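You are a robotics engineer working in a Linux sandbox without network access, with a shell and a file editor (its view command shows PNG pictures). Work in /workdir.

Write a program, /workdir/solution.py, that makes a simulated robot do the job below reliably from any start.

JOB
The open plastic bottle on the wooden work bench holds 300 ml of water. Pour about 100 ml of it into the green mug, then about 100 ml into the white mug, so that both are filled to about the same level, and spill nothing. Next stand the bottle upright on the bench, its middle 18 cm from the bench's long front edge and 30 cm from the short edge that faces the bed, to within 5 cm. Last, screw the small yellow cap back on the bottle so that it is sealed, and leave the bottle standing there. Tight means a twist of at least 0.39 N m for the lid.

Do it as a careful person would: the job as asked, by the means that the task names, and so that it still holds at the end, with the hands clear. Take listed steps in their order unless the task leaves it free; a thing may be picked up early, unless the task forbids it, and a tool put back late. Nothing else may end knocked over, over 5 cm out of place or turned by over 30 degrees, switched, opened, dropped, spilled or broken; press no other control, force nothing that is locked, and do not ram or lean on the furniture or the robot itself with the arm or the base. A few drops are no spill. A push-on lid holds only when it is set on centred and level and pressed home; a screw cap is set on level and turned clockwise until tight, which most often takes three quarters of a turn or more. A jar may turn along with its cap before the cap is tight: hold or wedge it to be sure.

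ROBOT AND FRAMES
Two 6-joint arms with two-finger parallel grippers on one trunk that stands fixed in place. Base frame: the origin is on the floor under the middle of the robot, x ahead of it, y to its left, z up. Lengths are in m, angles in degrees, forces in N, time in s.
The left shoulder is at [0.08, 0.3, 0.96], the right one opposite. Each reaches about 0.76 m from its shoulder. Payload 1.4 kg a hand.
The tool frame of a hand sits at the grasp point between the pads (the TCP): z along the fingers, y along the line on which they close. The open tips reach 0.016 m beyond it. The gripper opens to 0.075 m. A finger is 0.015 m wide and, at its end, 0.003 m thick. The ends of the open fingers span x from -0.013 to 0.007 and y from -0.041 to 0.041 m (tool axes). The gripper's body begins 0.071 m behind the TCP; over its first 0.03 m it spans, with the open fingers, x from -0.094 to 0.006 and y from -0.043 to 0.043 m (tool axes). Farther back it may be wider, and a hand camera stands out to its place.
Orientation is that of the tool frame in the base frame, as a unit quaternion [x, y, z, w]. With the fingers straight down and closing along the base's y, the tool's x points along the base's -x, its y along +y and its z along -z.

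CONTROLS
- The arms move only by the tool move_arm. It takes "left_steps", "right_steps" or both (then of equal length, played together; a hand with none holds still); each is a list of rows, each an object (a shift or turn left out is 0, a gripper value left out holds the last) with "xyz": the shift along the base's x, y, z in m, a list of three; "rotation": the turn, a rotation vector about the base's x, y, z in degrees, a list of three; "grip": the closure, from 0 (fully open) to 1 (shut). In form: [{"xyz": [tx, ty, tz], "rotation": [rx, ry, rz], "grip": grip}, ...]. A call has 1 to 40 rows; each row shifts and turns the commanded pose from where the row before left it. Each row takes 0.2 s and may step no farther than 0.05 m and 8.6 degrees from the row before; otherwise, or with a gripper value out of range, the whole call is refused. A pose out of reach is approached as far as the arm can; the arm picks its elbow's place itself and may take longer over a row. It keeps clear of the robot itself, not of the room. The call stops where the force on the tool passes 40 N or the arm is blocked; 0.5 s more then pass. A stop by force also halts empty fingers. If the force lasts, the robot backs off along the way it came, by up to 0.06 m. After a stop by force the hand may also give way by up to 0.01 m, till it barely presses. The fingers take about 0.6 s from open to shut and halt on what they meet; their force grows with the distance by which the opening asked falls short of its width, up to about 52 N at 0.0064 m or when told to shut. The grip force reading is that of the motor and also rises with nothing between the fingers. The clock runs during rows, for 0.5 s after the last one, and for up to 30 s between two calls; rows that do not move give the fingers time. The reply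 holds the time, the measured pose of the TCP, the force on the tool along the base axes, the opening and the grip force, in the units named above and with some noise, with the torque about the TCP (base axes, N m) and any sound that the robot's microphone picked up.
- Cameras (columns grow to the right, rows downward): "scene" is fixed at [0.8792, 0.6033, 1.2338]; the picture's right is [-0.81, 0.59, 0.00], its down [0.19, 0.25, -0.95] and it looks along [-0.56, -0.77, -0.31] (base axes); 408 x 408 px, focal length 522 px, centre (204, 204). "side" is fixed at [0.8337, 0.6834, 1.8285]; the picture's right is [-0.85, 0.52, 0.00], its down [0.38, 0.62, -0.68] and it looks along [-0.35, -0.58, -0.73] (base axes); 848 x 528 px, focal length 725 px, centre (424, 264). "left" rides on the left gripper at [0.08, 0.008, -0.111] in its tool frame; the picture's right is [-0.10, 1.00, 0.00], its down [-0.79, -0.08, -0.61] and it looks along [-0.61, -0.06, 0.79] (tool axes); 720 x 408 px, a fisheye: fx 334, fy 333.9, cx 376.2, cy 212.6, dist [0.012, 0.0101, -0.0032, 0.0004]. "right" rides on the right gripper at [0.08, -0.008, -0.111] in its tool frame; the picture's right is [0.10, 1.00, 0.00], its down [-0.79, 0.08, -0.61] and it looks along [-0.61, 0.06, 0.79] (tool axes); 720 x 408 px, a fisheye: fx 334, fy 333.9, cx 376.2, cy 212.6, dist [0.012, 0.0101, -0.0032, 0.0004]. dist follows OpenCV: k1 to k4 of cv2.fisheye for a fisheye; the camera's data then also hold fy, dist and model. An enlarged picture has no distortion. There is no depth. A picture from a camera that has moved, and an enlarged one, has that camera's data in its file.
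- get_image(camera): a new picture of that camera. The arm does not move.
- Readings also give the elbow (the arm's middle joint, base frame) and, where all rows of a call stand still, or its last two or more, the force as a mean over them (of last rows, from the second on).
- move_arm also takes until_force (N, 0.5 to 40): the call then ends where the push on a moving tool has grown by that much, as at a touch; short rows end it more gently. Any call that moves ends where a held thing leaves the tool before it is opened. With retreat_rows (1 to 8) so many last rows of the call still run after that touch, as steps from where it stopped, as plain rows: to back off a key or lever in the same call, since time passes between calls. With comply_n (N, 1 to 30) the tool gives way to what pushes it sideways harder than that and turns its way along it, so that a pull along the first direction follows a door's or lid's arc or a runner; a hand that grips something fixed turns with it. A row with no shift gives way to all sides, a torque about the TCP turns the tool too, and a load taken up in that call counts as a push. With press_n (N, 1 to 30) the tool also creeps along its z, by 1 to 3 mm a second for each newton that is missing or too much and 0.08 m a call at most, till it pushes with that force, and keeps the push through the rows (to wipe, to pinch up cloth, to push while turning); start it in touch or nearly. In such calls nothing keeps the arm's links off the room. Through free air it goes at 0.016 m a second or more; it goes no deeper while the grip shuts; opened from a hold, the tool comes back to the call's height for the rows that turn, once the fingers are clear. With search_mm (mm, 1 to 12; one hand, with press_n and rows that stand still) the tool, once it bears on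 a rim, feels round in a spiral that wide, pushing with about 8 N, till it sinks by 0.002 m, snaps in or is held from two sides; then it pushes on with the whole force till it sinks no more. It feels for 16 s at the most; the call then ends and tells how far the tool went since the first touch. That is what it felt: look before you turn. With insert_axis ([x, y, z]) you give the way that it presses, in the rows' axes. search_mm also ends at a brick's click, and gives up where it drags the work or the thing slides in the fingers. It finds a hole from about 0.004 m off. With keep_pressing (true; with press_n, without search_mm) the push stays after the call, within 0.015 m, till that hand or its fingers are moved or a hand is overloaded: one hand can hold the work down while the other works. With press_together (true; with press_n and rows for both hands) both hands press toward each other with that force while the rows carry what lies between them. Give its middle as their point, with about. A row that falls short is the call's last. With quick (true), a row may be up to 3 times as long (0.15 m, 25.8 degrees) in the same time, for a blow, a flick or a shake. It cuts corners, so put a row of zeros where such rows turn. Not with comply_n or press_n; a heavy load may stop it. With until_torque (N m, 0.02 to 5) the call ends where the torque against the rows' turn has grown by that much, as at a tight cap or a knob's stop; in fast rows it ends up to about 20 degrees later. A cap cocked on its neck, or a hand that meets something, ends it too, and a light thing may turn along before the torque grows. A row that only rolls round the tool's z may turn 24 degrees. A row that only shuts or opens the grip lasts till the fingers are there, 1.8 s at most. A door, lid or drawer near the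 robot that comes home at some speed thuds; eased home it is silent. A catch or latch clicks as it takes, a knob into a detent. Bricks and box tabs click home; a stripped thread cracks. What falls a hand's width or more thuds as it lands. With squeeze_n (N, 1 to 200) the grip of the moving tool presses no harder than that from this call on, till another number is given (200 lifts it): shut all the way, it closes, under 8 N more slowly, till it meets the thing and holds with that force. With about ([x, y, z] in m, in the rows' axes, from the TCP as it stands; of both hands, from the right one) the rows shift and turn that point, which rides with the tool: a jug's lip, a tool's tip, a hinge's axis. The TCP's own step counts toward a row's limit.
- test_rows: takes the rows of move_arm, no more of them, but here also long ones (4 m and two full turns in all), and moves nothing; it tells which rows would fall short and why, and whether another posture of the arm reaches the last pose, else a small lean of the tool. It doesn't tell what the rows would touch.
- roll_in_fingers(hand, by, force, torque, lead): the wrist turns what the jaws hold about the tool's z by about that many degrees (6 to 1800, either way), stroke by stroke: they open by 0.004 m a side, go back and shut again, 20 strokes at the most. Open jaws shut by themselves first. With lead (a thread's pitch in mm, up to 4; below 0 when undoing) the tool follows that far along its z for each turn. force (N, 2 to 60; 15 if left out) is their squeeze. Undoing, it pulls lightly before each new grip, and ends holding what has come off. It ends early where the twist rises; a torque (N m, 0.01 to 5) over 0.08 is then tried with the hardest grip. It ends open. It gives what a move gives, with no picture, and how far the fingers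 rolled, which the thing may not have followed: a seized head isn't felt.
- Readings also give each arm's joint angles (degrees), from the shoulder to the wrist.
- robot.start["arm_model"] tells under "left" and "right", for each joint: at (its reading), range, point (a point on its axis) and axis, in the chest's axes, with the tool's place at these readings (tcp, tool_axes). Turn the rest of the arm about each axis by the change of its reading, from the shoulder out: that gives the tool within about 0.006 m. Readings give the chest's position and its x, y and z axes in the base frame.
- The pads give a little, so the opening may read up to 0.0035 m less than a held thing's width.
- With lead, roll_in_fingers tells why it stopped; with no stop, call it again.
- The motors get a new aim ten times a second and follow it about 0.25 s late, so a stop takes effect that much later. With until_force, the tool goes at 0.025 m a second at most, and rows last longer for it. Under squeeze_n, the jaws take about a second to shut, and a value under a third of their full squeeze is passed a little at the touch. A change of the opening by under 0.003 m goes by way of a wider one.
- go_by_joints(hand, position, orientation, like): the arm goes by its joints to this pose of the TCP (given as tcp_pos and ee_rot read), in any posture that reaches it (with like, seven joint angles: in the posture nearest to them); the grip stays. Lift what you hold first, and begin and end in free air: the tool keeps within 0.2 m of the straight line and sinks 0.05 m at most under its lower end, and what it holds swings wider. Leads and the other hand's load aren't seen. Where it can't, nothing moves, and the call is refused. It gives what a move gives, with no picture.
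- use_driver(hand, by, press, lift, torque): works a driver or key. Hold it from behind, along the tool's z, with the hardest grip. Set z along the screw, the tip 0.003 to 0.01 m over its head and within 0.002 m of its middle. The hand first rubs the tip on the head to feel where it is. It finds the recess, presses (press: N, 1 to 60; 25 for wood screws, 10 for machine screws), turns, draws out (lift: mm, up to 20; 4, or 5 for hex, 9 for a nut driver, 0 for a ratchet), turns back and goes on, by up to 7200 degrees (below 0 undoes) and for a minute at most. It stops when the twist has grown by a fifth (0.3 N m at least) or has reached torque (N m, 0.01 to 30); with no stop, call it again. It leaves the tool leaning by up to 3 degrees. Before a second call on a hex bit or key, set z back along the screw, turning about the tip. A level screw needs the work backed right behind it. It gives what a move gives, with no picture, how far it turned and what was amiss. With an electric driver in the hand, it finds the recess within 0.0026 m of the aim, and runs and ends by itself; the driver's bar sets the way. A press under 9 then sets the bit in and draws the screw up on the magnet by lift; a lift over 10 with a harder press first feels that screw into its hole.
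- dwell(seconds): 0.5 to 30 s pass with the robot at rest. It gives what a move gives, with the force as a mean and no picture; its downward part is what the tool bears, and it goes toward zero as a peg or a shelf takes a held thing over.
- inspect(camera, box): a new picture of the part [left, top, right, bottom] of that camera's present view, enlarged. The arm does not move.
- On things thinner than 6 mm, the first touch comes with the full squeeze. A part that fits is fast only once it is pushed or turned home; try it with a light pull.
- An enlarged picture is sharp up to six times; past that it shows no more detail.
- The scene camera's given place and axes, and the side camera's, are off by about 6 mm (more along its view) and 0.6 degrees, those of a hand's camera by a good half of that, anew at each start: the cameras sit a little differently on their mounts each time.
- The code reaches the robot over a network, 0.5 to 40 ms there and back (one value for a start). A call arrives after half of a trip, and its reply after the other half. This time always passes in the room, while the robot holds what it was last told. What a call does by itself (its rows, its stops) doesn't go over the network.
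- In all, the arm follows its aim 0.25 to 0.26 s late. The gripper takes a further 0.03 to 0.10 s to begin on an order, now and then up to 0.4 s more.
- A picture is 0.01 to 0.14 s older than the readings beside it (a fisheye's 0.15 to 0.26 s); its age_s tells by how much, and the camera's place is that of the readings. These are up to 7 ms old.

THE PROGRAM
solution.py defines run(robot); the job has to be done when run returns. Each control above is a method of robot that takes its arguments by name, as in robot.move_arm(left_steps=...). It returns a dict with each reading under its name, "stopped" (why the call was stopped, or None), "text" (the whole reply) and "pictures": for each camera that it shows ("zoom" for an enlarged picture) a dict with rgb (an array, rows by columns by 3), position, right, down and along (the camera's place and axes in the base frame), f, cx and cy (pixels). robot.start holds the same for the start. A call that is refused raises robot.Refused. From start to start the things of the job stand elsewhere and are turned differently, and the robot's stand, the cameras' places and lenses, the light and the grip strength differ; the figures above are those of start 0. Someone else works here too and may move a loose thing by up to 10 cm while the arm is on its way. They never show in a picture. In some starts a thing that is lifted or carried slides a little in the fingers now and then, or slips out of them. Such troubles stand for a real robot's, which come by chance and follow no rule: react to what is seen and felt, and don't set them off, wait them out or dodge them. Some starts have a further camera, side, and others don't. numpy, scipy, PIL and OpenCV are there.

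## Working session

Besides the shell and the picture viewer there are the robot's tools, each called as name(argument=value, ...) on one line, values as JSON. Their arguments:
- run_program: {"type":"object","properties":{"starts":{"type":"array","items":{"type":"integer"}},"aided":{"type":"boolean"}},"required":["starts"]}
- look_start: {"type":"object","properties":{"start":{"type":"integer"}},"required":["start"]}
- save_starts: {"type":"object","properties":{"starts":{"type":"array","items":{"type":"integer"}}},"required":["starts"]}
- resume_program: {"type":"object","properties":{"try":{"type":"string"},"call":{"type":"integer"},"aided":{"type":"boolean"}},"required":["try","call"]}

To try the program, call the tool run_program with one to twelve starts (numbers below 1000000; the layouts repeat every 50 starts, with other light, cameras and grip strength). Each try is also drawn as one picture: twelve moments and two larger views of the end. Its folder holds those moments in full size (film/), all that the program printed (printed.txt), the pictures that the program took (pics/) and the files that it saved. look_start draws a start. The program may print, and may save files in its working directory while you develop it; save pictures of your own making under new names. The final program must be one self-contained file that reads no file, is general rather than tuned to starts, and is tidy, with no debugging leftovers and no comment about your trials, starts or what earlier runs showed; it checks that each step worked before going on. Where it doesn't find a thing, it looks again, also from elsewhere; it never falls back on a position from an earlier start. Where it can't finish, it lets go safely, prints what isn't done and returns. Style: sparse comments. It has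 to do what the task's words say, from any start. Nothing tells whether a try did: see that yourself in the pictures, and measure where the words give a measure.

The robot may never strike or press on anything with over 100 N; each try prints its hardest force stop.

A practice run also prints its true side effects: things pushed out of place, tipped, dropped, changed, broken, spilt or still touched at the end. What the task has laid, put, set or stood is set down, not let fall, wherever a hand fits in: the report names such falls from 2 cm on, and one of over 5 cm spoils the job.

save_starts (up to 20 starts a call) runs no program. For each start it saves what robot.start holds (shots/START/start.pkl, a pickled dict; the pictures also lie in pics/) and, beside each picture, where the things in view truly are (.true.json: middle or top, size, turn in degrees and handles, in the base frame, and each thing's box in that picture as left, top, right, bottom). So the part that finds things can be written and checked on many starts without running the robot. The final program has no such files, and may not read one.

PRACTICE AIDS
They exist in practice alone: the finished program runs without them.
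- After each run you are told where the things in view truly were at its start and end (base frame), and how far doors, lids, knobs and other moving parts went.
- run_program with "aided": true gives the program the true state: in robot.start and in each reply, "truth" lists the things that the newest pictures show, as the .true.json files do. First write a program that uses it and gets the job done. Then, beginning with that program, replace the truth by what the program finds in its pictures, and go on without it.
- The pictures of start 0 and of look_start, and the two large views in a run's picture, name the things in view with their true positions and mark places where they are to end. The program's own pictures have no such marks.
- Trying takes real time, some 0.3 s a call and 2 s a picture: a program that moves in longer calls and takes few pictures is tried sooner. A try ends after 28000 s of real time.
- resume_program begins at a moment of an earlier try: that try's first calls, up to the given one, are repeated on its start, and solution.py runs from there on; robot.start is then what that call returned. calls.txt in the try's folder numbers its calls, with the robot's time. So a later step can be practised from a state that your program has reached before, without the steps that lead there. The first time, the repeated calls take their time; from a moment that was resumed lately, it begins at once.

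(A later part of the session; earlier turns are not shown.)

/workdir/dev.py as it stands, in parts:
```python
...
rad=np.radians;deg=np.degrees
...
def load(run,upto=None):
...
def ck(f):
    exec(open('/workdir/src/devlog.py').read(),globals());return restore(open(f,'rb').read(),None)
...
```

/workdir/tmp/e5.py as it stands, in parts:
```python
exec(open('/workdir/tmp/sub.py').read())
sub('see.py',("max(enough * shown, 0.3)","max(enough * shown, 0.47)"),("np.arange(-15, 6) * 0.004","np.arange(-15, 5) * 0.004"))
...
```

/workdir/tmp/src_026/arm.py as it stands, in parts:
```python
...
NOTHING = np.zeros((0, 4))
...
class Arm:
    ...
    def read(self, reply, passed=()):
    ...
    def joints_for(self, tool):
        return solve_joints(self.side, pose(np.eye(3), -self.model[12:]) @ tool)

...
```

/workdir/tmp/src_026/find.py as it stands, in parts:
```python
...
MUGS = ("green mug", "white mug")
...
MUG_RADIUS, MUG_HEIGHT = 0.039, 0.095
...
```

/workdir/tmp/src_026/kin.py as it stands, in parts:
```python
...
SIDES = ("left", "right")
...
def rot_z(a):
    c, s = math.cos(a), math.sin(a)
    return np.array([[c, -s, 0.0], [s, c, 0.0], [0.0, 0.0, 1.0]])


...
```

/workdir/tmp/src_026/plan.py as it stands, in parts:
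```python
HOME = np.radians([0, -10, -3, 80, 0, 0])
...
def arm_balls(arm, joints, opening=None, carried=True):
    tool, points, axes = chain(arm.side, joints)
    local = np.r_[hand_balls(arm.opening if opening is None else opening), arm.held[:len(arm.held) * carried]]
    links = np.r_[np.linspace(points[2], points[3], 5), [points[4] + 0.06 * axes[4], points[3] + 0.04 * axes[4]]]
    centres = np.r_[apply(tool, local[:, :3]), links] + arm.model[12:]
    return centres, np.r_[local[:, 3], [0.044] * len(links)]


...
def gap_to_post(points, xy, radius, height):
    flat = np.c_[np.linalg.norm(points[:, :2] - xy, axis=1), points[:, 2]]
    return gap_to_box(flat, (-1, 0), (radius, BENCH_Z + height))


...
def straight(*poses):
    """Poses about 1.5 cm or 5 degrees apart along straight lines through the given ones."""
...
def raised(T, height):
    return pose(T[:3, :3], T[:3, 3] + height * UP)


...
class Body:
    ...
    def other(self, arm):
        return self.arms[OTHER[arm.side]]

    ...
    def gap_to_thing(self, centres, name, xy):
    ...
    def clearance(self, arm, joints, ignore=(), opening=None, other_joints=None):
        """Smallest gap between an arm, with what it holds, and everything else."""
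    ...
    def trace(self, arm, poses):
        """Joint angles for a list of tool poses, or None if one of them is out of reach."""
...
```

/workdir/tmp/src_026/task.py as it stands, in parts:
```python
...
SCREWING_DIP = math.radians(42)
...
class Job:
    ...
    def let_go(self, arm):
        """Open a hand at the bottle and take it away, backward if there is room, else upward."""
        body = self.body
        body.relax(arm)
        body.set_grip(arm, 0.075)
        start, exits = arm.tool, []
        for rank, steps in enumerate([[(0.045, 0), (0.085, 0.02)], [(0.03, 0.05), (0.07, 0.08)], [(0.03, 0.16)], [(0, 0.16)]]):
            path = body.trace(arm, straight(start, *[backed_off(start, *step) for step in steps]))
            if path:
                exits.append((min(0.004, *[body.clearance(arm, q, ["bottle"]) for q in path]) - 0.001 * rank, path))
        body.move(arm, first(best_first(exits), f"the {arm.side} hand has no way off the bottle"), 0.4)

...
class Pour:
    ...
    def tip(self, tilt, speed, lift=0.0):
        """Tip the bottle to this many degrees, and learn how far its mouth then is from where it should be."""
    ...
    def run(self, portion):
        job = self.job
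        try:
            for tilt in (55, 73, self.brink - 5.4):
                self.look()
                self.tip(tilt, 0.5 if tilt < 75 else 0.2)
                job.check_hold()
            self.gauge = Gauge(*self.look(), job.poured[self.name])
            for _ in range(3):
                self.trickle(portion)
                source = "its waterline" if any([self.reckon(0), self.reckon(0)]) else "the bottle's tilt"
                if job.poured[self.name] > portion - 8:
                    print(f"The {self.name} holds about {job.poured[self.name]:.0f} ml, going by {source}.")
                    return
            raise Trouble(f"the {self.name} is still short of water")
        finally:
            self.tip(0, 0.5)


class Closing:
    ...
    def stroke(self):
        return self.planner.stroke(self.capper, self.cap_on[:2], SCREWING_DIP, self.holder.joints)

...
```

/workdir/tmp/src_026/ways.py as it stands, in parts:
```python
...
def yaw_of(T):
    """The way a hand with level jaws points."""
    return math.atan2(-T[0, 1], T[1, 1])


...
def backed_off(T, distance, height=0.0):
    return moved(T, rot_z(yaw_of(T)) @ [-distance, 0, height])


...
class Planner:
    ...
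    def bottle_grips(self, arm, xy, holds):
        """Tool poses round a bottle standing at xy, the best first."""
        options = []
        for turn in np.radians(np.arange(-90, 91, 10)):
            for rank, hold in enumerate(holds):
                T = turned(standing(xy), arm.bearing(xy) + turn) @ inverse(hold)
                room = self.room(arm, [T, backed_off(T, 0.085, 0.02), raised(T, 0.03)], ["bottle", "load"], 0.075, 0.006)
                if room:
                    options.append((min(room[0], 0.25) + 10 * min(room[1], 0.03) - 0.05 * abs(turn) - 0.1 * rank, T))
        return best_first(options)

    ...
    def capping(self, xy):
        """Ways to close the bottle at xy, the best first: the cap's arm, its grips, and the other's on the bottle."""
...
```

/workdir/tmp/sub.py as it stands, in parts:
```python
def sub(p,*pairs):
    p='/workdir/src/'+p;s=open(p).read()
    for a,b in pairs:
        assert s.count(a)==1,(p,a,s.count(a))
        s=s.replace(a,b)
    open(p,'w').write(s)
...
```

```bash
cd /workdir && cat src/kin.py src/see.py; cat tmp/sub.py; cat dev.py | head -80; cat tmp/t22.py
```

```text
import math
import re
from contextlib import contextmanager, suppress
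from functools import cached_property

import cv2
import numpy as np
from scipy import ndimage
from scipy.spatial.transform import Rotation

UP = np.array([0.0, 0.0, 1.0])
SIDES = ("left", "right")
SIGN = {"left": 1.0, "right": -1.0}
OTHER = {"left": "right", "right": "left"}

SHOULDER_Z = 0.96
UPPER_ARM = 0.264
FOREARM = (0.245, 0.06)
WRIST_LINK = 0.074
WRIST_TO_TCP = np.array([0.044, 0.0, 0.1663])
TOOL_AT_ZERO = np.array([[0.0, 0.0, 1.0], [0.0, 1.0, 0.0], [-1.0, 0.0, 0.0]])
JOINT_LOW = np.radians([-140.0, -88.0, -72.0, -88.0, -88.0, -118.0])
JOINT_HIGH = np.radians([140.0, 118.0, 85.0, 88.0, 88.0, 118.0])


def unit(v):
    v = np.asarray(v, float)
    return v / np.linalg.norm(v, axis=-1, keepdims=True)


def rot_x(a):
    c, s = math.cos(a), math.sin(a)
    return np.array([[1.0, 0.0, 0.0], [0.0, c, -s], [0.0, s, c]])


def rot_y(a):
    c, s = math.cos(a), math.sin(a)
    return np.array([[c, 0.0, s], [0.0, 1.0, 0.0], [-s, 0.0, c]])


def rot_z(a):
    c, s = math.cos(a), math.sin(a)
    return np.array([[c, -s, 0.0], [s, c, 0.0], [0.0, 0.0, 1.0]])


def rot_vec(v):
    return cv2.Rodrigues(np.asarray(v, float))[0]


def rot_log(R):
    return Rotation.from_matrix(R).as_rotvec()


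def pose(R, p):
    T = np.eye(4)
    T[:3, :3] = R
    T[:3, 3] = p
    return T


def inverse(T):
    return pose(T[:3, :3].T, -T[:3, :3].T @ T[:3, 3])


def apply(T, points):
    return np.asarray(points, float) @ T[:3, :3].T + T[:3, 3]


def heading(yaw, dip):
    """Tool axes with level jaws, the fingers pointing toward yaw and dipping below the horizon."""
    return rot_z(yaw) @ rot_y(dip) @ TOOL_AT_ZERO


def joints_from_reading(side, reading):
    q = np.radians(np.array(reading, float)[[0, 1, 3, 4, 5, 6]] - [0, 0, 90, 0, 90, 0])
    s = -SIGN[side]
    return q * [s, 1, 1, 1, -s, s]


def chain(side, q):
    """Tool pose, and the points and axes of the six joints."""
    base = np.array([0.06, 0.3 * SIGN[side], SHOULDER_Z])
    R1 = rot_z(q[0])
    shoulder = base + 0.02 * R1[:, 0]
    R2 = R1 @ rot_y(q[1])
    elbow = shoulder + UPPER_ARM * R2[:, 2]
    R3 = R2 @ rot_y(q[2])
    knuckle = elbow + FOREARM[0] * R3[:, 0] + FOREARM[1] * R3[:, 2]
    R4 = R3 @ rot_y(q[3])
    wrist = knuckle + WRIST_LINK * R4[:, 0]
    R = R4 @ rot_z(q[4]) @ rot_x(q[5]) @ TOOL_AT_ZERO
    points = np.array([base, shoulder, elbow, knuckle, wrist, wrist])
    axes = np.array([UP, R1[:, 1], R1[:, 1], R1[:, 1], R4[:, 2], R[:, 2]])
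    return pose(R, wrist + R @ WRIST_TO_TCP), points, axes


def forward(side, q):
    return chain(side, q)[0]


def solve_joints(side, T):
    """Joint angles for a tool pose, or None where the arm is too short."""
    R = T[:3, :3]
    w = T[:3, 3] - R @ WRIST_TO_TCP - [0.06, 0.3 * SIGN[side], SHOULDER_Z]
    yaw = math.atan2(w[1], w[0])
    M = rot_z(-yaw) @ R @ TOOL_AT_ZERO.T
    pitch = math.atan2(-M[2, 0], M[0, 0])
    swing = math.asin(max(-1.0, min(1.0, M[1, 0])))
    roll = math.atan2(-M[1, 2], M[1, 1])
    r = math.hypot(w[0], w[1]) - 0.02 - WRIST_LINK * math.cos(pitch)
    h = w[2] + WRIST_LINK * math.sin(pitch)
    fore = math.hypot(*FOREARM)
    c = (r * r + h * h - UPPER_ARM ** 2 - fore ** 2) / (2 * UPPER_ARM * fore)
    if abs(c) >= 1:
        return None
    bend = math.acos(c)
    lift = math.atan2(r, h) - math.atan2(fore * math.sin(bend), UPPER_ARM + fore * c)
    elbow = bend - math.atan2(*FOREARM)
    return np.array([yaw, lift, elbow, pitch - lift - elbow, swing, roll])


def joint_margin(q):
    if q is None:
        return -math.pi
    return float(min((q - JOINT_LOW).min(), (JOINT_HIGH - q).min()))


def pose_difference(A, B):
    return np.r_[rot_log(A[:3, :3] @ B[:3, :3].T), A[:3, 3] - B[:3, 3]]


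def shifted(T, change):
    return pose(rot_vec(change[:3]) @ T[:3, :3], T[:3, 3] + change[3:])


def best_fit(name, T, shifts, picture, spread, enough):
    """Fit an outline from ever farther starts until enough of it fits; None where little does from any."""
    fits = []
    for shift in sorted(shifts, key=np.linalg.norm):
        seen, share, shown = fit_pose(name, moved(T, shift), picture, spread, 0.006)
        fits.append((share - 0.1 * min(100 * np.linalg.norm(shift), 1), (seen, share, shown)))
        if share > max(enough * shown, 0.47):
            break
    seen, share, shown = best_first(fits)[0]
    picture.fit = (share, shown, len(fits))  #DEV
    return seen if share > 0.2 + 0.1 * shown else None


def sight(name, T, picture, trust):
    """A thing's pose near T in a close picture, or None; its distance, told by its size, counts only by the trust."""
    shifts = [picture.T[:3, :2] @ shift for shift in grid((-0.012, 0.013), (-0.012, 0.013), 0.006) if math.hypot(*shift) < 0.014]
    seen = best_fit(name, T, shifts, picture, NEARBY, 0.6)
    say("  sight", name, T[:3, 3], seen is None or seen[:3, 3], *picture.fit) if name not in MUGS or picture.fit[2] > 1 else 0  #DEV
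    if seen is None:
        return None
    ray = unit(apply(T, LOOKS[name][0][-1][1] * UP) - picture.eye)
    return moved(seen, (trust - 1) * ((seen[:3, 3] - T[:3, 3]) @ ray) * ray)


def held_bottle(hold, picture):
    """The bottle's pose in the tool frame as the hand's own camera shows its label, or None."""
    bottle = picture.tool @ squared_up(hold)
    seen = best_fit("label", bottle, np.outer(np.arange(-15, 5) * 0.004, bottle[:3, 2]), picture, IN_JAWS, 0.72)
    return None if seen is None else squared_up(inverse(picture.tool) @ seen)


def in_sight(eye, points, balls):
    """Which points the eye sees past some balls."""
    rays = (points - eye)[..., None, :]
    along = ((rays * (balls[:, :3] - eye)).sum(-1) / (rays ** 2).sum(-1)).clip(0, 1)
    return (np.linalg.norm(eye + along[..., None] * rays - balls[:, :3], axis=-1) > balls[:, 3]).all(-1)


def inner_wall(mug, eye, heights, count):
    """Points on a mug's far inner wall, and which of them the eye sees over the near rim."""
    local = apply(inverse(mug), eye)
    turn = math.atan2(-local[1], -local[0]) + np.linspace(-1.1, 1.1, count)
    wall = circle_points(0.0335 + 0.02 * heights, heights, turn)
    at_rim = wall + (local - wall) * (MUG_HEIGHT - wall[..., 2:]) / (local[2] - wall[..., 2:])
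    return apply(mug, wall), np.linalg.norm(at_rim[..., :2], axis=-1) < 0.034


class Gauge:
    """Follows the water up a mug's wall, by the line below which the wall has grown bluer than it was."""

    HEIGHTS = np.arange(0.011, 0.06, 0.0004)
    VOLUMES = (HEIGHTS - MUG_FLOOR) * ML_PER_METRE

    def __init__(self, picture, mug, balls, volume):
        self.redness, self.seen = self.unwrap(picture, mug, balls)
        # For each volume, how well the pictures so far bear out a line that has risen steadily to it.
        self.support = np.where(np.abs(self.VOLUMES - volume) < 25, 0, -np.inf)

    def unwrap(self, picture, mug, balls):
        wall, seen = inner_wall(mug, picture.eye, self.HEIGHTS[:, None], 120)
        uv = picture.project(wall)
        return np.log(sample(picture.smooth, uv) + 4) @ [1, 0, -1], seen & picture.shows(uv) & in_sight(picture.eye, wall, balls)

    @staticmethod
    def profile(redness, seen):
        steps = np.ma.array(1100 * ndimage.gaussian_filter(redness, (2.2, 4), order=(1, 0)), mask=~seen)
        return ndimage.gaussian_filter1d(np.ma.median(steps, axis=1).filled(0) * ramp(seen.sum(1), 8, 30), 2)

    def read(self, picture, mug, balls, likely):
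        """Millilitres, or None where no line shows that is both new and sharp."""
        redness, seen = self.unwrap(picture, mug, balls)
        seen = ndimage.minimum_filter(seen & self.seen, (9, 5))
        present, new = self.profile(redness, seen), self.profile(redness - self.redness, seen)
        steps = np.minimum(new, present - ndimage.median_filter(present, 41)).clip(0)
        plausible = 1 - ramp(np.abs(self.VOLUMES - likely), 35, 70)
        self.support = ndimage.maximum_filter1d(self.support, 15, origin=4)
        self.support += (np.log1p(steps * plausible) - 0.45 * ramp(seen.sum(1), 8, 30)) * ramp(self.VOLUMES, 20, 40)
        line = self.support.argmax()
        self.steps = (self.support[line], steps[line])  #DEV
        if self.support[line] < 1.6 or steps[line] < 1:
            return None
        peak = (steps - steps[line] / 3).clip(0) * (np.abs(self.VOLUMES - self.VOLUMES[line]) < 15)
        return self.VOLUMES @ peak / peak.sum()
def sub(p,*pairs):
    p='/workdir/src/'+p;s=open(p).read()
    for a,b in pairs:
        assert s.count(a)==1,(p,a,s.count(a))
        s=s.replace(a,b)
    open(p,'w').write(s)
def fn(p,name,new):
    import re
    p='/workdir/src/'+p;s=open(p).read()
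    m=list(re.finditer(r'^( *)def %s\(.*?\n(?=\n+\\1?\\S|\\Z)'%name,s,re.S|re.M)) if 0 else None
    L=s.split('\n');i=[k for k,l in enumerate(L) if l.lstrip().startswith('def '+name+'(')];assert len(i)==1,(name,i);i=i[0]
    ind=len(L[i])-len(L[i].lstrip());j=i+1
    while j<len(L) and (not L[j].strip() or len(L[j])-len(L[j].lstrip())>ind): j+=1
    while not L[j-1].strip(): j-=1
    L[i:j]=new.strip('\n').split('\n') if new.strip() else []
    if not new.strip(): del L[i]
    open(p,'w').write('\n'.join(L))
import sys,glob,pickle,os,time
os.environ.setdefault('OPENBLAS_NUM_THREADS','1')
for f in ['kin','arm','pic','find','plan','ways','see','task']:
    if os.path.exists(f'/workdir/src/{f}.py'): exec(compile(open(f'/workdir/src/{f}.py').read(),f'/workdir/src/{f}.py','exec'))
from mont import mont
np.set_printoptions(precision=3,suppress=True,linewidth=170)
rad=np.radians;deg=np.degrees
def rgb(f): return cv2.cvtColor(cv2.imread(f),cv2.COLOR_BGR2RGB)
def bgr(p): return cv2.cvtColor(p.rgb.round().astype(np.uint8),cv2.COLOR_RGB2BGR)
def load(run,upto=None):
    L=pickle.load(open(run+'/log.pkl','rb'));s=L[0][2]
    files=sorted((f for f in glob.glob(run+'/pics/*.png') if '/000_' not in f),key=lambda f:int(os.path.basename(f).split('_')[0]))
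    arms={a:Arm(a,s) for a in SIDES};P=[];n=0;truth={}
    for k,(name,kw,o) in enumerate(L):
        if 'left_tcp_pos' in o:
            for a in SIDES: arms[a].read(o)
        if len(P)<2:
          for x in o.get('truth',[]):
            key={'water bottle':'bottle','lid':'cap','front of the bench':'bench'}.get(x['name'])
            if x['name']=='mug': key='green' if x['centre'][1]>0 else 'white'
            if key:
                x=dict(x)
                if x['name']=='mug': x['xy']=np.array(x['centre'][:2])-0.019*np.array([math.cos(rad(x['yaw'])),math.sin(rad(x['yaw']))])
                elif key!='bench': x['xy']=np.array(x['centre'][:2])
                truth.setdefault(key,x)
        if name in('get_image','inspect') and 'refused' not in o:
            a=kw['camera'];d=dict(list(o['pictures'].values())[0]);d['rgb']=rgb(files[n]);n+=1
            if a in SIDES:
                p=Picture(d,arms[a],arms[OTHER[a]]);p.call=k;p.truth=o.get('truth');p.file=files[n-1];p.notes=o.get('notes',{});P.append(p)
                if len(P)==upto: break
    return arms,P,truth,L
def circle(c,r,n=60):
    t=np.linspace(0,2*np.pi,n);return np.array(c)+r*np.c_[np.cos(t),np.sin(t),0*t]
def draw(im,p,X,col=(0,0,255),k=1):
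    cv2.polylines(im,[np.clip(((p.project(X)+.5)*k-.5)*16,-1e5,1e5).round().astype(np.int32)],False,col,1,cv2.LINE_AA,4)
def rect(p,T,rs,zs,ppm=4000,grid=0.01):
    """picture rectified on the tangent-silhouette surface of a solid of revolution with pose T"""
    e=apply(inverse(T),p.eye);D=math.hypot(*e[:2]);t=np.r_[e[:2]/D,0];s=np.cross(UP,t)
    r,z=np.meshgrid(np.arange(rs[0],rs[1],1/ppm),np.arange(zs[1],zs[0],-1/ppm))
    X=(r*np.sqrt(1-(r/D)**2))[...,None]*s+(r*r/D)[...,None]*t+z[...,None]*UP
    im=sample(bgr(p),p.project(apply(T,X))).copy()
    im=(255*(im/np.percentile(im,99.5)).clip(0,1)**0.9).astype(np.uint8)
    for zz in np.arange(math.ceil(zs[0]/grid)*grid,zs[1],grid):
        y=int(round((zs[1]-zz)*ppm));cv2.line(im,(0,y),(14,y),(0,255,255));cv2.line(im,(im.shape[1]-14,y),(im.shape[1],y),(0,255,255));cv2.putText(im,f'{zz*1000:.0f}',(15,y+4),0,0.4,(0,255,255))
    for rr in np.arange(math.ceil(rs[0]/grid)*grid,rs[1],grid):
        x=int(round((rr-rs[0])*ppm));cv2.line(im,(x,0),(x,10),(0,255,255));cv2.line(im,(x,im.shape[0]-10),(x,im.shape[0]),(0,255,255));cv2.putText(im,f'{rr*1000:.0f}',(x-8,24),0,0.35,(0,255,255))
    return im
SL=np.array([12,12,8,8,5,5,2,2,2])/1000
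def calibrate(arms,P,n=18):
    Q=P[:n];S=Scene(arms);S.learn_wood(Q);S.find_yaw(Q);S.calibrate(Q,np.geomspace(0.06,0.003,12));S.find_edges(Q);S.score={}
    for k in THINGS: S.place[k],S.score[k]=S.search(k,Q)
    S.calibrate(Q,SL)
    for p in P[n:]: p.T=p.arm.camera(p)[0]
    return S
def br(im,g=1.0):
    if not isinstance(im,np.ndarray): im=bgr(im)
    return (255*(im/np.percentile(im,99.7)).clip(0,1)**g).astype(np.uint8)
def plane(p,T,o,u,v,us,vs,ppm,grid=0.01,g=0.7):
    a,b=np.meshgrid(np.arange(*us,1/ppm),np.arange(*vs,1/ppm))
    im=br(sample(bgr(p),p.project(apply(T,np.array(o)+a[...,None]*np.array(u)+b[...,None]*np.array(v)))),g)
    for y in np.arange(math.ceil(vs[0]/grid)*grid,vs[1],grid):
        Y=int(round((y-vs[0])*ppm));cv2.putText(im,f'{y*1000:.0f}',(0,Y+4),0,0.35,(0,255,255))
        for x in np.arange(math.ceil(us[0]/grid)*grid,us[1],grid):
            X=int(round((x-us[0])*ppm));cv2.circle(im,(X,Y),1,(0,255,255),-1);cv2.putText(im,f'{x*1000:.0f}',(X-10,10),0,0.33,(0,255,255))
    return im
def hcat(ims,out='tmp/m.png'):
    H=max(a.shape[0] for a in ims);im=np.hstack([np.pad(x,((0,H-x.shape[0]),(0,0),(0,0))) for x in ims])
    if out: cv2.imwrite(out,im)
    return im
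def vcat(ims,out='tmp/m.png'):
    W=max(a.shape[1] for a in ims);cv2.imwrite(out,np.vstack([np.pad(x,((0,0),(0,W-x.shape[1]),(0,0))) for x in ims]))
KEY={'green mug':'green','white mug':'white','bottle':'bottle','cap':'cap'}
def overlay(p,name,T,slack=0,k=2,im=None):
    if im is None: im=cv2.resize(br(p,0.8),None,fx=k,fy=k,interpolation=cv2.INTER_CUBIC)
    for X,N,c in contours(name,T,p):
        o,w,seen,fits=p.match(X,N,c,slack)
        for a,b,ww,se,f in zip(p.project(X),p.project(X+N*o[:,None]),w,seen,fits):
            P2=lambda a:tuple(np.clip(((a+.5)*k-.5)*16,-1e6,1e6).round().astype(int))
            cv2.circle(im,P2(a),20,(0,255,0) if f else (0,0,255) if se else (255,0,0),-1,cv2.LINE_AA,4)
            if ww>0 and not f: cv2.line(im,P2(a),P2(b),(0,255,255),1,cv2.LINE_AA,4)
exec(open('dev.py').read());exec(open('tmp/fake.py').read())
for i in range(int(sys.argv[1]),50,int(sys.argv[2])):
    B=fake(i)
    if B is None: print(i,'?');continue
    PL=Planner(B);S=B.scene;hold=CARRYING[0];t=time.time();goal=S.on_bench(*GOAL)[:2];out=[];car=None
    def pick(a):
        global car
        T=PL.bottle_grips(a,S.place['bottle'],CARRYING)[0];del S.place['bottle'];put(a,a.joints_for(raised(T,0.02)));a.held=bottle_balls(hold);a.opening=0.06;car=a
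    def carry(goals,tag):
        t=time.time();P=PL.carry(car,goals);put(car,P[-1]);X=np.array([(car.tool_at(q)@hold)[:3,3] for q in P])
        out.append(f"{tag}{(X[:,2].max()-BENCH_Z)*100:.0f}"+('' if all(PL.over_bench(x[:2]) for x in X) else '!')+(f'({time.time()-t:.0f}s)' if time.time()-t>4 else ''))
    def stand(xy):
        global car
        carry([raised(T,0.02) for T in PL.bottle_grips(car,xy,[hold])[:4]],'s');S.place['bottle']=xy;car.held=car.held[:0];car.opening=0.075;put(car,HOME);car=None
    def take(a):
        o=B.other(a)
        if car is a: return
        if not car and not PL.bottle_grips(a,S.place['bottle'],CARRYING): pick(o)
        if car: stand(PL.resting_place(((o.tool@hold)[:2,3]+2*goal)/3,[(o,hold),(a,hold)]))
        pick(a)
    try:
        for n in MUGS:
            usual=car or B.arms['right']
            R=sorted([(m+0.08*(a is usual),w) for a in B.arms.values() for m,w in PL.pourings(a,n,hold)],key=lambda o:-o[0])
            a=R[0][1][0];take(a)
            for k,(m,(b,way,view)) in enumerate(R):
                if b is a and PL.carry(a,[way.bottle(0)@inverse(hold)]): break
            carry([way.bottle(0)@inverse(hold)],f"{a.side[0].upper()}{k or ''} {m:.2f} az{deg(way.azimuth):.0f} h")
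        xy=PL.final_place(goal);stand(xy);C=PL.capping(xy);out.append(f"{(xy-goal).round(3)} "+(f"{C[0][0].side} {len(C[0][1])}" if C else f"pulls {len(PL.cap_pulls())}"))
    except Trouble as e: out.append(str(e))
    print(f'{i:2d}',' | '.join(out),round(time.time()-t),flush=True)
```

```bash
cd /workdir && ls runs | tail -15; ls runs/026*230* | head -30; sed -n 80,140p dev.py; cat tmp/fake.py
```

```text
025_start220
025_start222
025_start248
026_start218
026_start223
026_start225
026_start226
026_start227
026_start228
026_start230
026_start231
026_start232
026_start233
026_start235
026_start237
calls.txt
ck_pour_192.pkl
ck_pour_69.pkl
ck_seat_328.pkl
ck_step1_28.pkl
ck_step2_135.pkl
ck_step3_246.pkl
ck_step4_268.pkl
ck_step5_418.pkl
film
film.png
log.pkl
pics
printed.txt
say.txt
solution.py
            if ww>0 and not f: cv2.line(im,P2(a),P2(b),(0,255,255),1,cv2.LINE_AA,4)
    return im
def ck(f):
    exec(open('/workdir/src/devlog.py').read(),globals());return restore(open(f,'rb').read(),None)
def load2(run,arms):
    """pictures of a resumed run"""
    L=pickle.load(open(run+'/log.pkl','rb'));P=[];n=0
    files=sorted((f for f in glob.glob(run+'/pics/*.png') if '/000_' not in f),key=lambda f:int(os.path.basename(f).split('_')[0]))
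    files=files[len(files)-sum(x[0] in('get_image','inspect') and 'refused' not in x[2] for x in L):]
    for k,(name,kw,o) in enumerate(L):
        if 'left_tcp_pos' in o:
            for a in SIDES: arms[a].read(o)
        if name in('get_image','inspect') and 'refused' not in o:
            a=kw['camera'];d=dict(list(o['pictures'].values())[0]);d['rgb']=rgb(files[n]);n+=1
            p=Picture(d,arms[a],arms[OTHER[a]]);p.call=k;p.file=files[n-1];P.append(p)
    return P,L
def load3(run,calls=None):
    """pictures of a whole-task run, with the calibration of its first checkpoint"""
    job=ck(sorted(glob.glob(run+'/ck_step1_*'))[0]);arms=job.body.arms
    L=pickle.load(open(run+'/log.pkl','rb'));P={};n=0
    files=sorted((f for f in glob.glob(run+'/pics/*.png') if '/000_' not in f),key=lambda f:int(os.path.basename(f).split('_')[0]))
    for k,(name,kw,o) in enumerate(L):
        if 'left_tcp_pos' in o and name in('move_arm','dwell','start'):
            for a in SIDES: arms[a].read(o)
        for a,st in o.get('notes',{}).get('state',{}).items(): arms[a].load,arms[a].held,arms[a].play=st
        if name in('get_image','inspect') and 'refused' not in o:
            P[k]=None
    ks=list(P);files=dict(zip(ks,files[len(files)-len(ks):]));P={}
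    for k,(name,kw,o) in enumerate(L):
        if 'left_tcp_pos' in o and name in('move_arm','dwell','start'):
            for a in SIDES: arms[a].read(o)
        for a,st in o.get('notes',{}).get('state',{}).items(): arms[a].load,arms[a].held,arms[a].play=st
        if k in files and (calls is None or (calls(k,name,kw) if callable(calls) else k in calls)):
            a=kw['camera'];d=dict(list(o['pictures'].values())[0]);d['rgb']=rgb(files[k])
            p=Picture(d,arms[a],arms[OTHER[a]],o.get('notes',{}).get('depth',math.inf));p.call=k;p.file=files[k];p.truth=o.get('truth');p.notes=o.get('notes',{});P[k]=p
    return job,P,L
class LabelPrint: pass
import json
def layout(i):
    o={}
    for f in glob.glob(f'shots/{i}/pics/*.true.json'):
        for x in json.load(open(f))['things']:
            if x['name']=='mug':
                n='green mug' if x['centre'][1]>0 else 'white mug';o[n]=np.array(x['centre'][:2])-0.019*rot_z(rad(x['yaw']))[:2,0];o[n+'h']=rad(x['yaw'])
            elif x['name']=='water bottle': o['bottle']=np.array(x['centre'][:2])
            elif x['name']=='lid': o['cap']=np.array(x['centre'][:2])
            elif x['name']=='front of the bench': o['edges']=np.array(x['top'][:2])-[.13,.75]
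    if 'edges' not in o and 'cap' in o: o['edges']=o['cap']-[.36,.38]
    if 'cap' not in o and 'edges' in o: o['cap']=o['edges']+[.36,.38]
    return o
class FakeRobot:
    start=pickle.load(open('shots/0/start.pkl','rb'))
def fake(i):
    B=Body(FakeRobot());o=layout(i);S=B.scene
    if len(o)<7: return None
    S.edges=o['edges']
    for n in THINGS: S.place[n]=o[n]
    for n in list(LOOKS)[:2]: S.handle[n]=o[n+'h']
    r=np.random.default_rng(i)
    for a in B.arms.values(): a.model[3:6]=rad(r.normal(0,2.2,3));a.q=HOME.copy()
    return B
def put(a,q): a.q=q-a.joint_error(q,a.load);a.aim=a.q.copy()
```

```bash
cd /workdir && cat > tmp/near.py <<'EOF'
exec(open('dev.py').read())
for run in sys.argv[1:]:
    try: job=ck(sorted(glob.glob(run+'/ck_step1_*'))[0])
    except Exception as e: print(run,'?');continue
    arms=job.body.arms;B=job.body
    L=pickle.load(open(run+'/log.pkl','rb'))
    cks=sorted((int(f.split('_')[-1][:-4]),os.path.basename(f).split('_')[1]) for f in glob.glob(run+'/ck_*'))
    tr={};out=[]
    for k,(name,kw,o) in enumerate(L):
        if 'left_tcp_pos' in o and name in('move_arm','dwell','start'):
            for a in SIDES: arms[a].read(o)
        for x in o.get('truth',[]):
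            if x['name']=='mug':
                xy=np.array(x['centre'][:2])-0.019*rot_z(rad(x['yaw']))[:2,0]
                n=min(MUGS,key=lambda n:np.linalg.norm(B.scene.place[n]-xy));B.scene.place[n]=xy;B.scene.handle[n]=rad(x['yaw'])
        if name=='move_arm':
            for a in SIDES:
                if a+'_steps' not in kw: continue
                c,r=arm_balls(arms[a],arms[a].joints,None,False)
                for n in MUGS:
                    g=(B.gap_to_thing(c,n,B.scene.place[n])-r)
                    if g.min()<0.007: out.append(f"{k}{a[0]}{n[0]}:{g.min()*1000:.0f}")
    print(run[5:],[f'{c}{n}' for c,n in cks if n in('pour','step3','seat')],len(L),' '.join(out[:14]),'...' if len(out)>14 else '')
EOF
python3 tmp/near.py runs/026* runs/025*
```

```text
026_start218 ['77pour', '148pour', '246pour', '316step3', '371seat'] 476 82lg:-1 85lg:-3 88lg:-3 89lg:-4 91lg:-2 93lg:-2 
026_start223 ['65pour', '151pour', '221step3', '281seat'] 414  
026_start225 ['73pour', '162pour', '229step3', '289seat'] 387  
026_start226 ['63pour', '174pour', '246step3', '300seat'] 392 278rw:-0 
026_start227 ['66pour', '148pour', '224step3', '281seat'] 368  
026_start228 ['62pour', '143pour', '209step3', '261seat'] 374  
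026_start230 ['69pour', '192pour', '246step3', '328seat'] 419 129rg:5 415rw:3 
026_start231 ['62pour', '78pour', '172pour', '234pour', '297step3', '364seat'] 453 86rg:7 90rg:6 92rg:6 94rg:5 97rg:5 99rg:5 101rg:5 103rg:5 106rg:5 108rg:5 110rg:6 112rg:5 115rg:6 117rg:6 ...
026_start232 ['62pour', '173pour', '238step3', '296seat'] 391 150lg:3 
026_start233 ['196pour', '304pour', '374step3', '436seat'] 540 224rg:7 226rg:7 228rg:7 237rg:7 239rg:7 241rg:7 243rg:7 245rg:6 247rg:7 249rg:6 251rg:4 
026_start235 ['81pour', '180pour', '196pour', '259step3', '315seat'] 476  
026_start237 ['65pour', '80pour', '158pour', '222step3', '281seat'] 392 65lg:3 69lg:3 
025_start201 ['75pour', '244pour', '322step3', '375seat'] 533 83rg:7 86rg:6 87rg:6 89rg:5 91rg:6 94rg:6 96rg:5 98rg:6 100rg:6 103rg:6 105rg:6 107rg:6 109rg:6 112rg:5 ...
025_start209 ['67pour', '142pour', '210step3', '269seat'] 373 147rw:7 150rw:6 153rw:6 154rw:6 156rw:6 158rw:5 161rw:6 163rw:5 165rw:5 167rw:6 170rw:5 172rw:5 174rw:4 176rw:5 ...
025_start212 ['94pour', '211pour', '269step3', '334seat'] 434  
025_start213 ['69pour', '181pour', '245step3', '304seat'] 409  
025_start214 ['61pour', '148pour', '214step3', '275seat'] 368  
025_start215 ['70pour', '146pour', '214step3', '273seat'] 370 125rg:3 165rw:7 169rw:6 171rw:7 174rw:7 176rw:7 178rw:7 
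025_start216 ['66pour', '145pour', '222step3', '276seat'] 367  
025_start217 ['65pour', '152pour', '220step3', '285seat'] 385  
025_start218 ['77pour', '218pour', '316pour', '421pour', '473step3', '530seat'] 628 85lg:4 88lg:4 89lg:4 91lg:4 93lg:3 96lg:3 98lg:3 100lg:3 102lg:3 105lg:3 107lg:3 109lg:3 111lg:3 114lg:4 ...
025_start220 ['62pour', '185pour', '252step3', '307seat'] 388  
025_start222 ['70pour', '182pour', '248step3', '304seat'] 413 84rg:6 86rg:6 89rg:6 91rg:5 93rg:5 95rg:5 98rg:5 100rg:5 102rg:4 104rg:4 107rg:4 109rg:4 111rg:4 113rg:4 ...
025_start248 ['74pour', '170pour', '240step3', '309seat'] 403 175lw:7 178lw:4 181lw:6 182lw:6 184lw:6 186lw:5 189lw:5 191lw:5 193lw:6 195lw:6 198lw:6 200lw:6 202lw:5 204lw:5 ...
```

```bash
cd /workdir && cat > tmp/near2.py <<'EOF'
exec(open('dev.py').read())
run=sys.argv[1];a0,b0=int(sys.argv[2]),int(sys.argv[3])
job=ck(sorted(glob.glob(run+'/ck_step1_*'))[0])
arms=job.body.arms;B=job.body
L=pickle.load(open(run+'/log.pkl','rb'))
for k,(name,kw,o) in enumerate(L):
    if 'left_tcp_pos' in o and name in('move_arm','dwell','start'):
        for a in SIDES: arms[a].read(o)
    for x in o.get('truth',[]):
        if x['name']=='mug':
            xy=np.array(x['centre'][:2])-0.019*rot_z(rad(x['yaw']))[:2,0]
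            n=min(MUGS,key=lambda n:np.linalg.norm(B.scene.place[n]-xy));B.scene.place[n]=xy;B.scene.handle[n]=rad(x['yaw'])
    if name=='move_arm' and a0<=k<=b0:
        for a in SIDES:
            if a+'_steps' not in kw: continue
            c,r=arm_balls(arms[a],arms[a].joints,None,False)
            for n in MUGS:
                g=(B.gap_to_thing(c,n,B.scene.place[n])-r);gb=gap_to_post(c,B.scene.place[n],MUG_RADIUS,MUG_HEIGHT)-r
                if g.min()<0.02: print(k,a,n,f'{g.min()*1000:.0f} ball {g.argmin()} body {gb.min()*1000:.0f} ball {gb.argmin()}',B.scene.place[n],round(deg(B.scene.handle[n])),o.get('notes',{}).get('place',{}).get(n))
EOF
python3 tmp/near2.py runs/026_start226 270 392; echo; python3 tmp/near2.py runs/026_start218 76 100; echo; python3 tmp/near2.py runs/026_start230 290 419; echo;  python3 tmp/near2.py runs/026_start232 140 160; echo; python3 tmp/near2.py runs/026_start237 55 75; grep -n TROUBLE runs/026_start{226,218,232,237}/say.txt
```

```text
273 right white mug 12 ball 4 body 12 ball 4 [ 0.406 -0.143] -112 None
278 right white mug -0 ball 12 body -0 ball 12 [ 0.406 -0.143] -112 None
281 right white mug 18 ball 12 body 18 ball 12 [ 0.406 -0.143] -112 None
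282 right white mug 18 ball 12 body 18 ball 12 [ 0.406 -0.143] -112 None
283 right white mug 18 ball 12 body 18 ball 12 [ 0.406 -0.143] -112 None
387 right white mug 16 ball 12 body 16 ball 12 [ 0.406 -0.143] -112 None

82 left green mug -1 ball 18 body -1 ball 18 [0.404 0.255] -67 None
85 left green mug -3 ball 18 body -3 ball 18 [0.404 0.255] -67 None
88 left green mug -3 ball 18 body -3 ball 18 [0.404 0.255] -67 None
89 left green mug -4 ball 18 body -4 ball 18 [0.404 0.255] -67 None
91 left green mug -2 ball 18 body -2 ball 18 [0.404 0.255] -67 None
93 left green mug -2 ball 18 body -2 ball 18 [0.404 0.255] -67 None

297 right white mug 11 ball 9 body 11 ball 9 [ 0.422 -0.2  ] -103 None
302 right white mug 13 ball 13 body 13 ball 13 [ 0.422 -0.2  ] -103 None
303 right white mug 10 ball 13 body 10 ball 13 [ 0.422 -0.2  ] -103 None
415 right white mug 3 ball 13 body 3 ball 13 [ 0.422 -0.208] -108 None

145 left green mug 19 ball 4 body 19 ball 4 [0.339 0.144] 115 None
150 left green mug 3 ball 12 body 3 ball 12 [0.339 0.144] 115 None

65 left green mug 3 ball 6 body 3 ball 6 [0.322 0.178] -104 None
69 left green mug 3 ball 6 body 3 ball 6 [0.322 0.178] -104 None
runs/026_start218/say.txt:27:TROUBLE 98 125.0 the bottle has slipped in the fingers
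runs/026_start237/say.txt:15:TROUBLE 68 86.1 the green mug does not show where it was
```

```bash
cd /workdir && for f in runs/02[456]*/say.txt; do grep -B1 "TROUBLE.*\(slipped\|fingers\)" $f | grep hold | sed "s|^|${f:5:12} |" | cut -c1-150; done
```

```text
024_start209   hold 168 0.6094 0.7344 1 True 0.0136 1.614 0.057 [0.4768 0.0655 0.8759] 2.7731 <[0.475, 0.069, 0.876] 2 -48>
024_start209   hold 209 0.7031 0.8125 6 True 0.0123 0.1013 0.0583 [0.4713 0.071  0.8684] 0.537 <[0.473, 0.069, 0.867] 0 -51>
024_start210   hold 239 0.5781 0.7656 1 True 0.0016 8.0458 0.0583 [ 0.4741 -0.1388  0.8919] 4.1105 <[0.476, -0.14, 0.892] 5 -48>
025_start201   hold 177 0.3125 0.4062 7 True 0.0195 1.5802 0.0592 [ 0.4524 -0.0432  0.9195] 0.536 <[0.452, -0.038, 0.867] 3 -66>
025_start201   hold 186 0.7344 0.8438 14 True 0.0177 11.5679 0.0588 [ 0.4663 -0.1002  0.8803] 1.5697 <[0.465, -0.091, 0.869] 12 -62>
025_start218   hold 222 0.7812 0.7812 2 True 0.0083 7.2869 0.0584 [ 0.3518 -0.0695  0.8703] 50.9546 <[0.352, -0.072, 0.87] 51 -152>
025_start218   hold 265 0.7188 0.8594 8 True 0.0175 2.9694 0.0588 [ 0.3459 -0.0687  0.8666] 1.6365 <[0.347, -0.068, 0.867] 2 -150>
026_start218   hold 96 0.6562 0.75 1 False 0.0121 2.086 0.0575 [0.425  0.3719 0.8743] 83.3519 <[0.425, 0.371, 0.874] 82 -27>
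026_start231   hold 124 0.625 0.7656 1 True 0.0046 7.0833 0.0586 [0.4733 0.0616 0.8807] 85.0958 <[0.472, 0.063, 0.878] 87 -170>
026_start233   hold 64 0.7031 0.8281 10 True 0.0232 0.3909 0.0588 [0.5295 0.1163 0.8697] 0.4516 <[0.528, 0.115, 0.867] 1 13>
026_start233   hold 111 0.7656 0.8125 6 True 0.0156 0.4624 0.0594 [0.505  0.1108 0.8701] 0.3961 <[0.503, 0.11, 0.867] 0 33>
026_start233   hold 153 0.75 0.8125 8 True 0.0176 0.7148 0.0592 [0.5027 0.1095 0.8699] 0.753 <[0.502, 0.108, 0.867] 0 33>
```

```bash
cd /workdir && python3 - <<'EOF'
exec(open('/workdir/tmp/sub.py').read())
sub('ways.py',('''                room = self.room(arm, [T, backed_off(T, 0.085, 0.02), raised(T, 0.03)], ["bottle", "load"], 0.075, 0.006)
''','''                way_in = [backed_off(T, *step) for step in ((0, 0), (0.085, 0.02), (0.045, 0), (0.022, 0), (0, 0.03))]
                room = self.room(arm, way_in, ["bottle", "load"], 0.075, 0.006)
'''))
sub('task.py',('''exits.append((min(0.004, *[body.clearance(arm, q, ["bottle"]) for q in path]) - 0.001 * rank, path))''','''exits.append((min(0.016, *[body.clearance(arm, q, ["bottle", "bench"]) for q in path]) - 0.002 * rank, path))'''),
('''            self.tip(0, 0.5)
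''','''            self.tip(0, 0.5, 0.007)
'''))
EOF
cat > tmp/t30.py <<'EOF'
exec(open('dev.py').read())
for f in sorted(glob.glob('runs/02[56]*/ck_seat*')):
    job=ck(f);B=job.body;arm=job.closing.holder;cap=job.closing.capper;cap.q=HOME.copy();cap.held=NOTHING;arm.opening=0.075
    start=arm.tool;out=[]
    for rank, steps in enumerate([[(0.045, 0), (0.085, 0.02)], [(0.03, 0.05), (0.07, 0.08)], [(0.03, 0.16)], [(0, 0.16)]]):
        path = B.trace(arm, straight(start, *[backed_off(start, *step) for step in steps]))
        out.append('--' if not path else f'{1000*min(B.clearance(arm, q, ["bottle","bench"]) for q in path):.0f}/{1000*min(B.clearance(arm, q, ["bottle"]) for q in path):.0f}')
    B.scene.place['cap']=(job.closing.taken_from@job.closing.cap_hold)[:2,3]
    arm.q=HOME.copy();t=time.time()
    C=job.planner.capping(B.scene.place['bottle'])
    a,g,T=C[0];h=B.other(a)
    path=B.trace(h,straight(T,backed_off(T,0.045),backed_off(T,0.085,0.02)))
    print(f[5:18],arm.side,round(deg(yaw_of(start))),out,'| now',h.side,round(deg(yaw_of(T))),len(g),f'{1000*min(B.clearance(h, q, ["bottle","bench"],0.075) for q in path):.0f}',len(job.planner.stroke(a,B.scene.place['bottle'],SCREWING_DIP,h.joints_for(T))),round(time.time()-t,1))
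EOF
python3 tmp/t30.py
```

```text
025_start201/ right 43 ['8/8', '30/30', '30/30', '31/30'] | now right 43 118 5 13 1.6
025_start209/ right 48 ['24/24', '53/28', '58/28', '58/28'] | now right 49 31 24 12 0.4
025_start212/ right 42 ['30/28', '66/28', '67/28', '67/28'] | now right 42 135 31 13 1.1
025_start213/ right 44 ['16/16', '43/28', '43/28', '43/28'] | now right 44 103 16 13 0.7
025_start214/ right 41 ['28/28', '49/29', '50/29', '50/29'] | now right 41 175 27 15 2.5
025_start215/ right 43 ['29/28', '29/28', '29/28', '29/28'] | now right 43 27 29 13 0.3
025_start216/ right 55 ['10/10', '18/18', '18/18', '18/18'] | now right 46 171 22 18 1.0
025_start217/ right 36 ['49/28', '93/28', '95/28', '95/28'] | now right 36 167 49 13 0.6
025_start218/ left -40 ['31/29', '66/29', '66/29', '66/29'] | now left -41 34 30 15 1.2
025_start220/ right 42 ['14/14', '32/27', '32/27', '32/27'] | now right 42 75 16 14 1.5
025_start222/ right 42 ['19/19', '19/19', '19/19', '19/19'] | now right 42 145 20 14 1.6
025_start248/ right 41 ['27/27', '53/28', '53/28', '54/28'] | now right 41 161 28 14 0.8
026_start218/ right 41 ['22/22', '42/28', '44/28', '44/28'] | now left -50 56 41 18 1.2
026_start223/ right 47 ['53/28', '66/28', '73/28', '76/28'] | now right 47 131 53 15 1.1
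026_start225/ right 43 ['14/14', '26/26', '26/26', '26/26'] | now right 44 100 13 13 1.2
026_start226/ right 40 ['-1/-1', '18/18', '19/19', '19/19'] | now right 30 178 15 12 3.4
026_start227/ right 41 ['57/28', '96/28', '97/28', '97/28'] | now right 42 160 59 15 1.3
026_start228/ right 33 ['14/14', '14/14', '14/14', '14/14'] | now right 34 58 14 9 0.7
026_start230/ right 89 ['4/4', '27/27', '27/27', '27/27'] | now right 89 10 3 17 0.6
026_start231/ right 46 ['4/4', '23/23', '24/24', '24/24'] | now right 36 130 18 12 1.2
026_start232/ right 30 ['17/17', '19/19', '19/19', '19/19'] | now right 30 180 16 13 2.1
026_start233/ right 36 ['45/29', '64/29', '67/29', '67/29'] | now right 37 145 45 14 0.7
026_start235/ right -12 ['12/12', '12/12', '12/12', '12/12'] | now right -13 73 13 7 0.8
026_start237/ left -95 ['50/30', '55/30', '71/30', '76/30'] | now left -95 51 47 27 1.5
```

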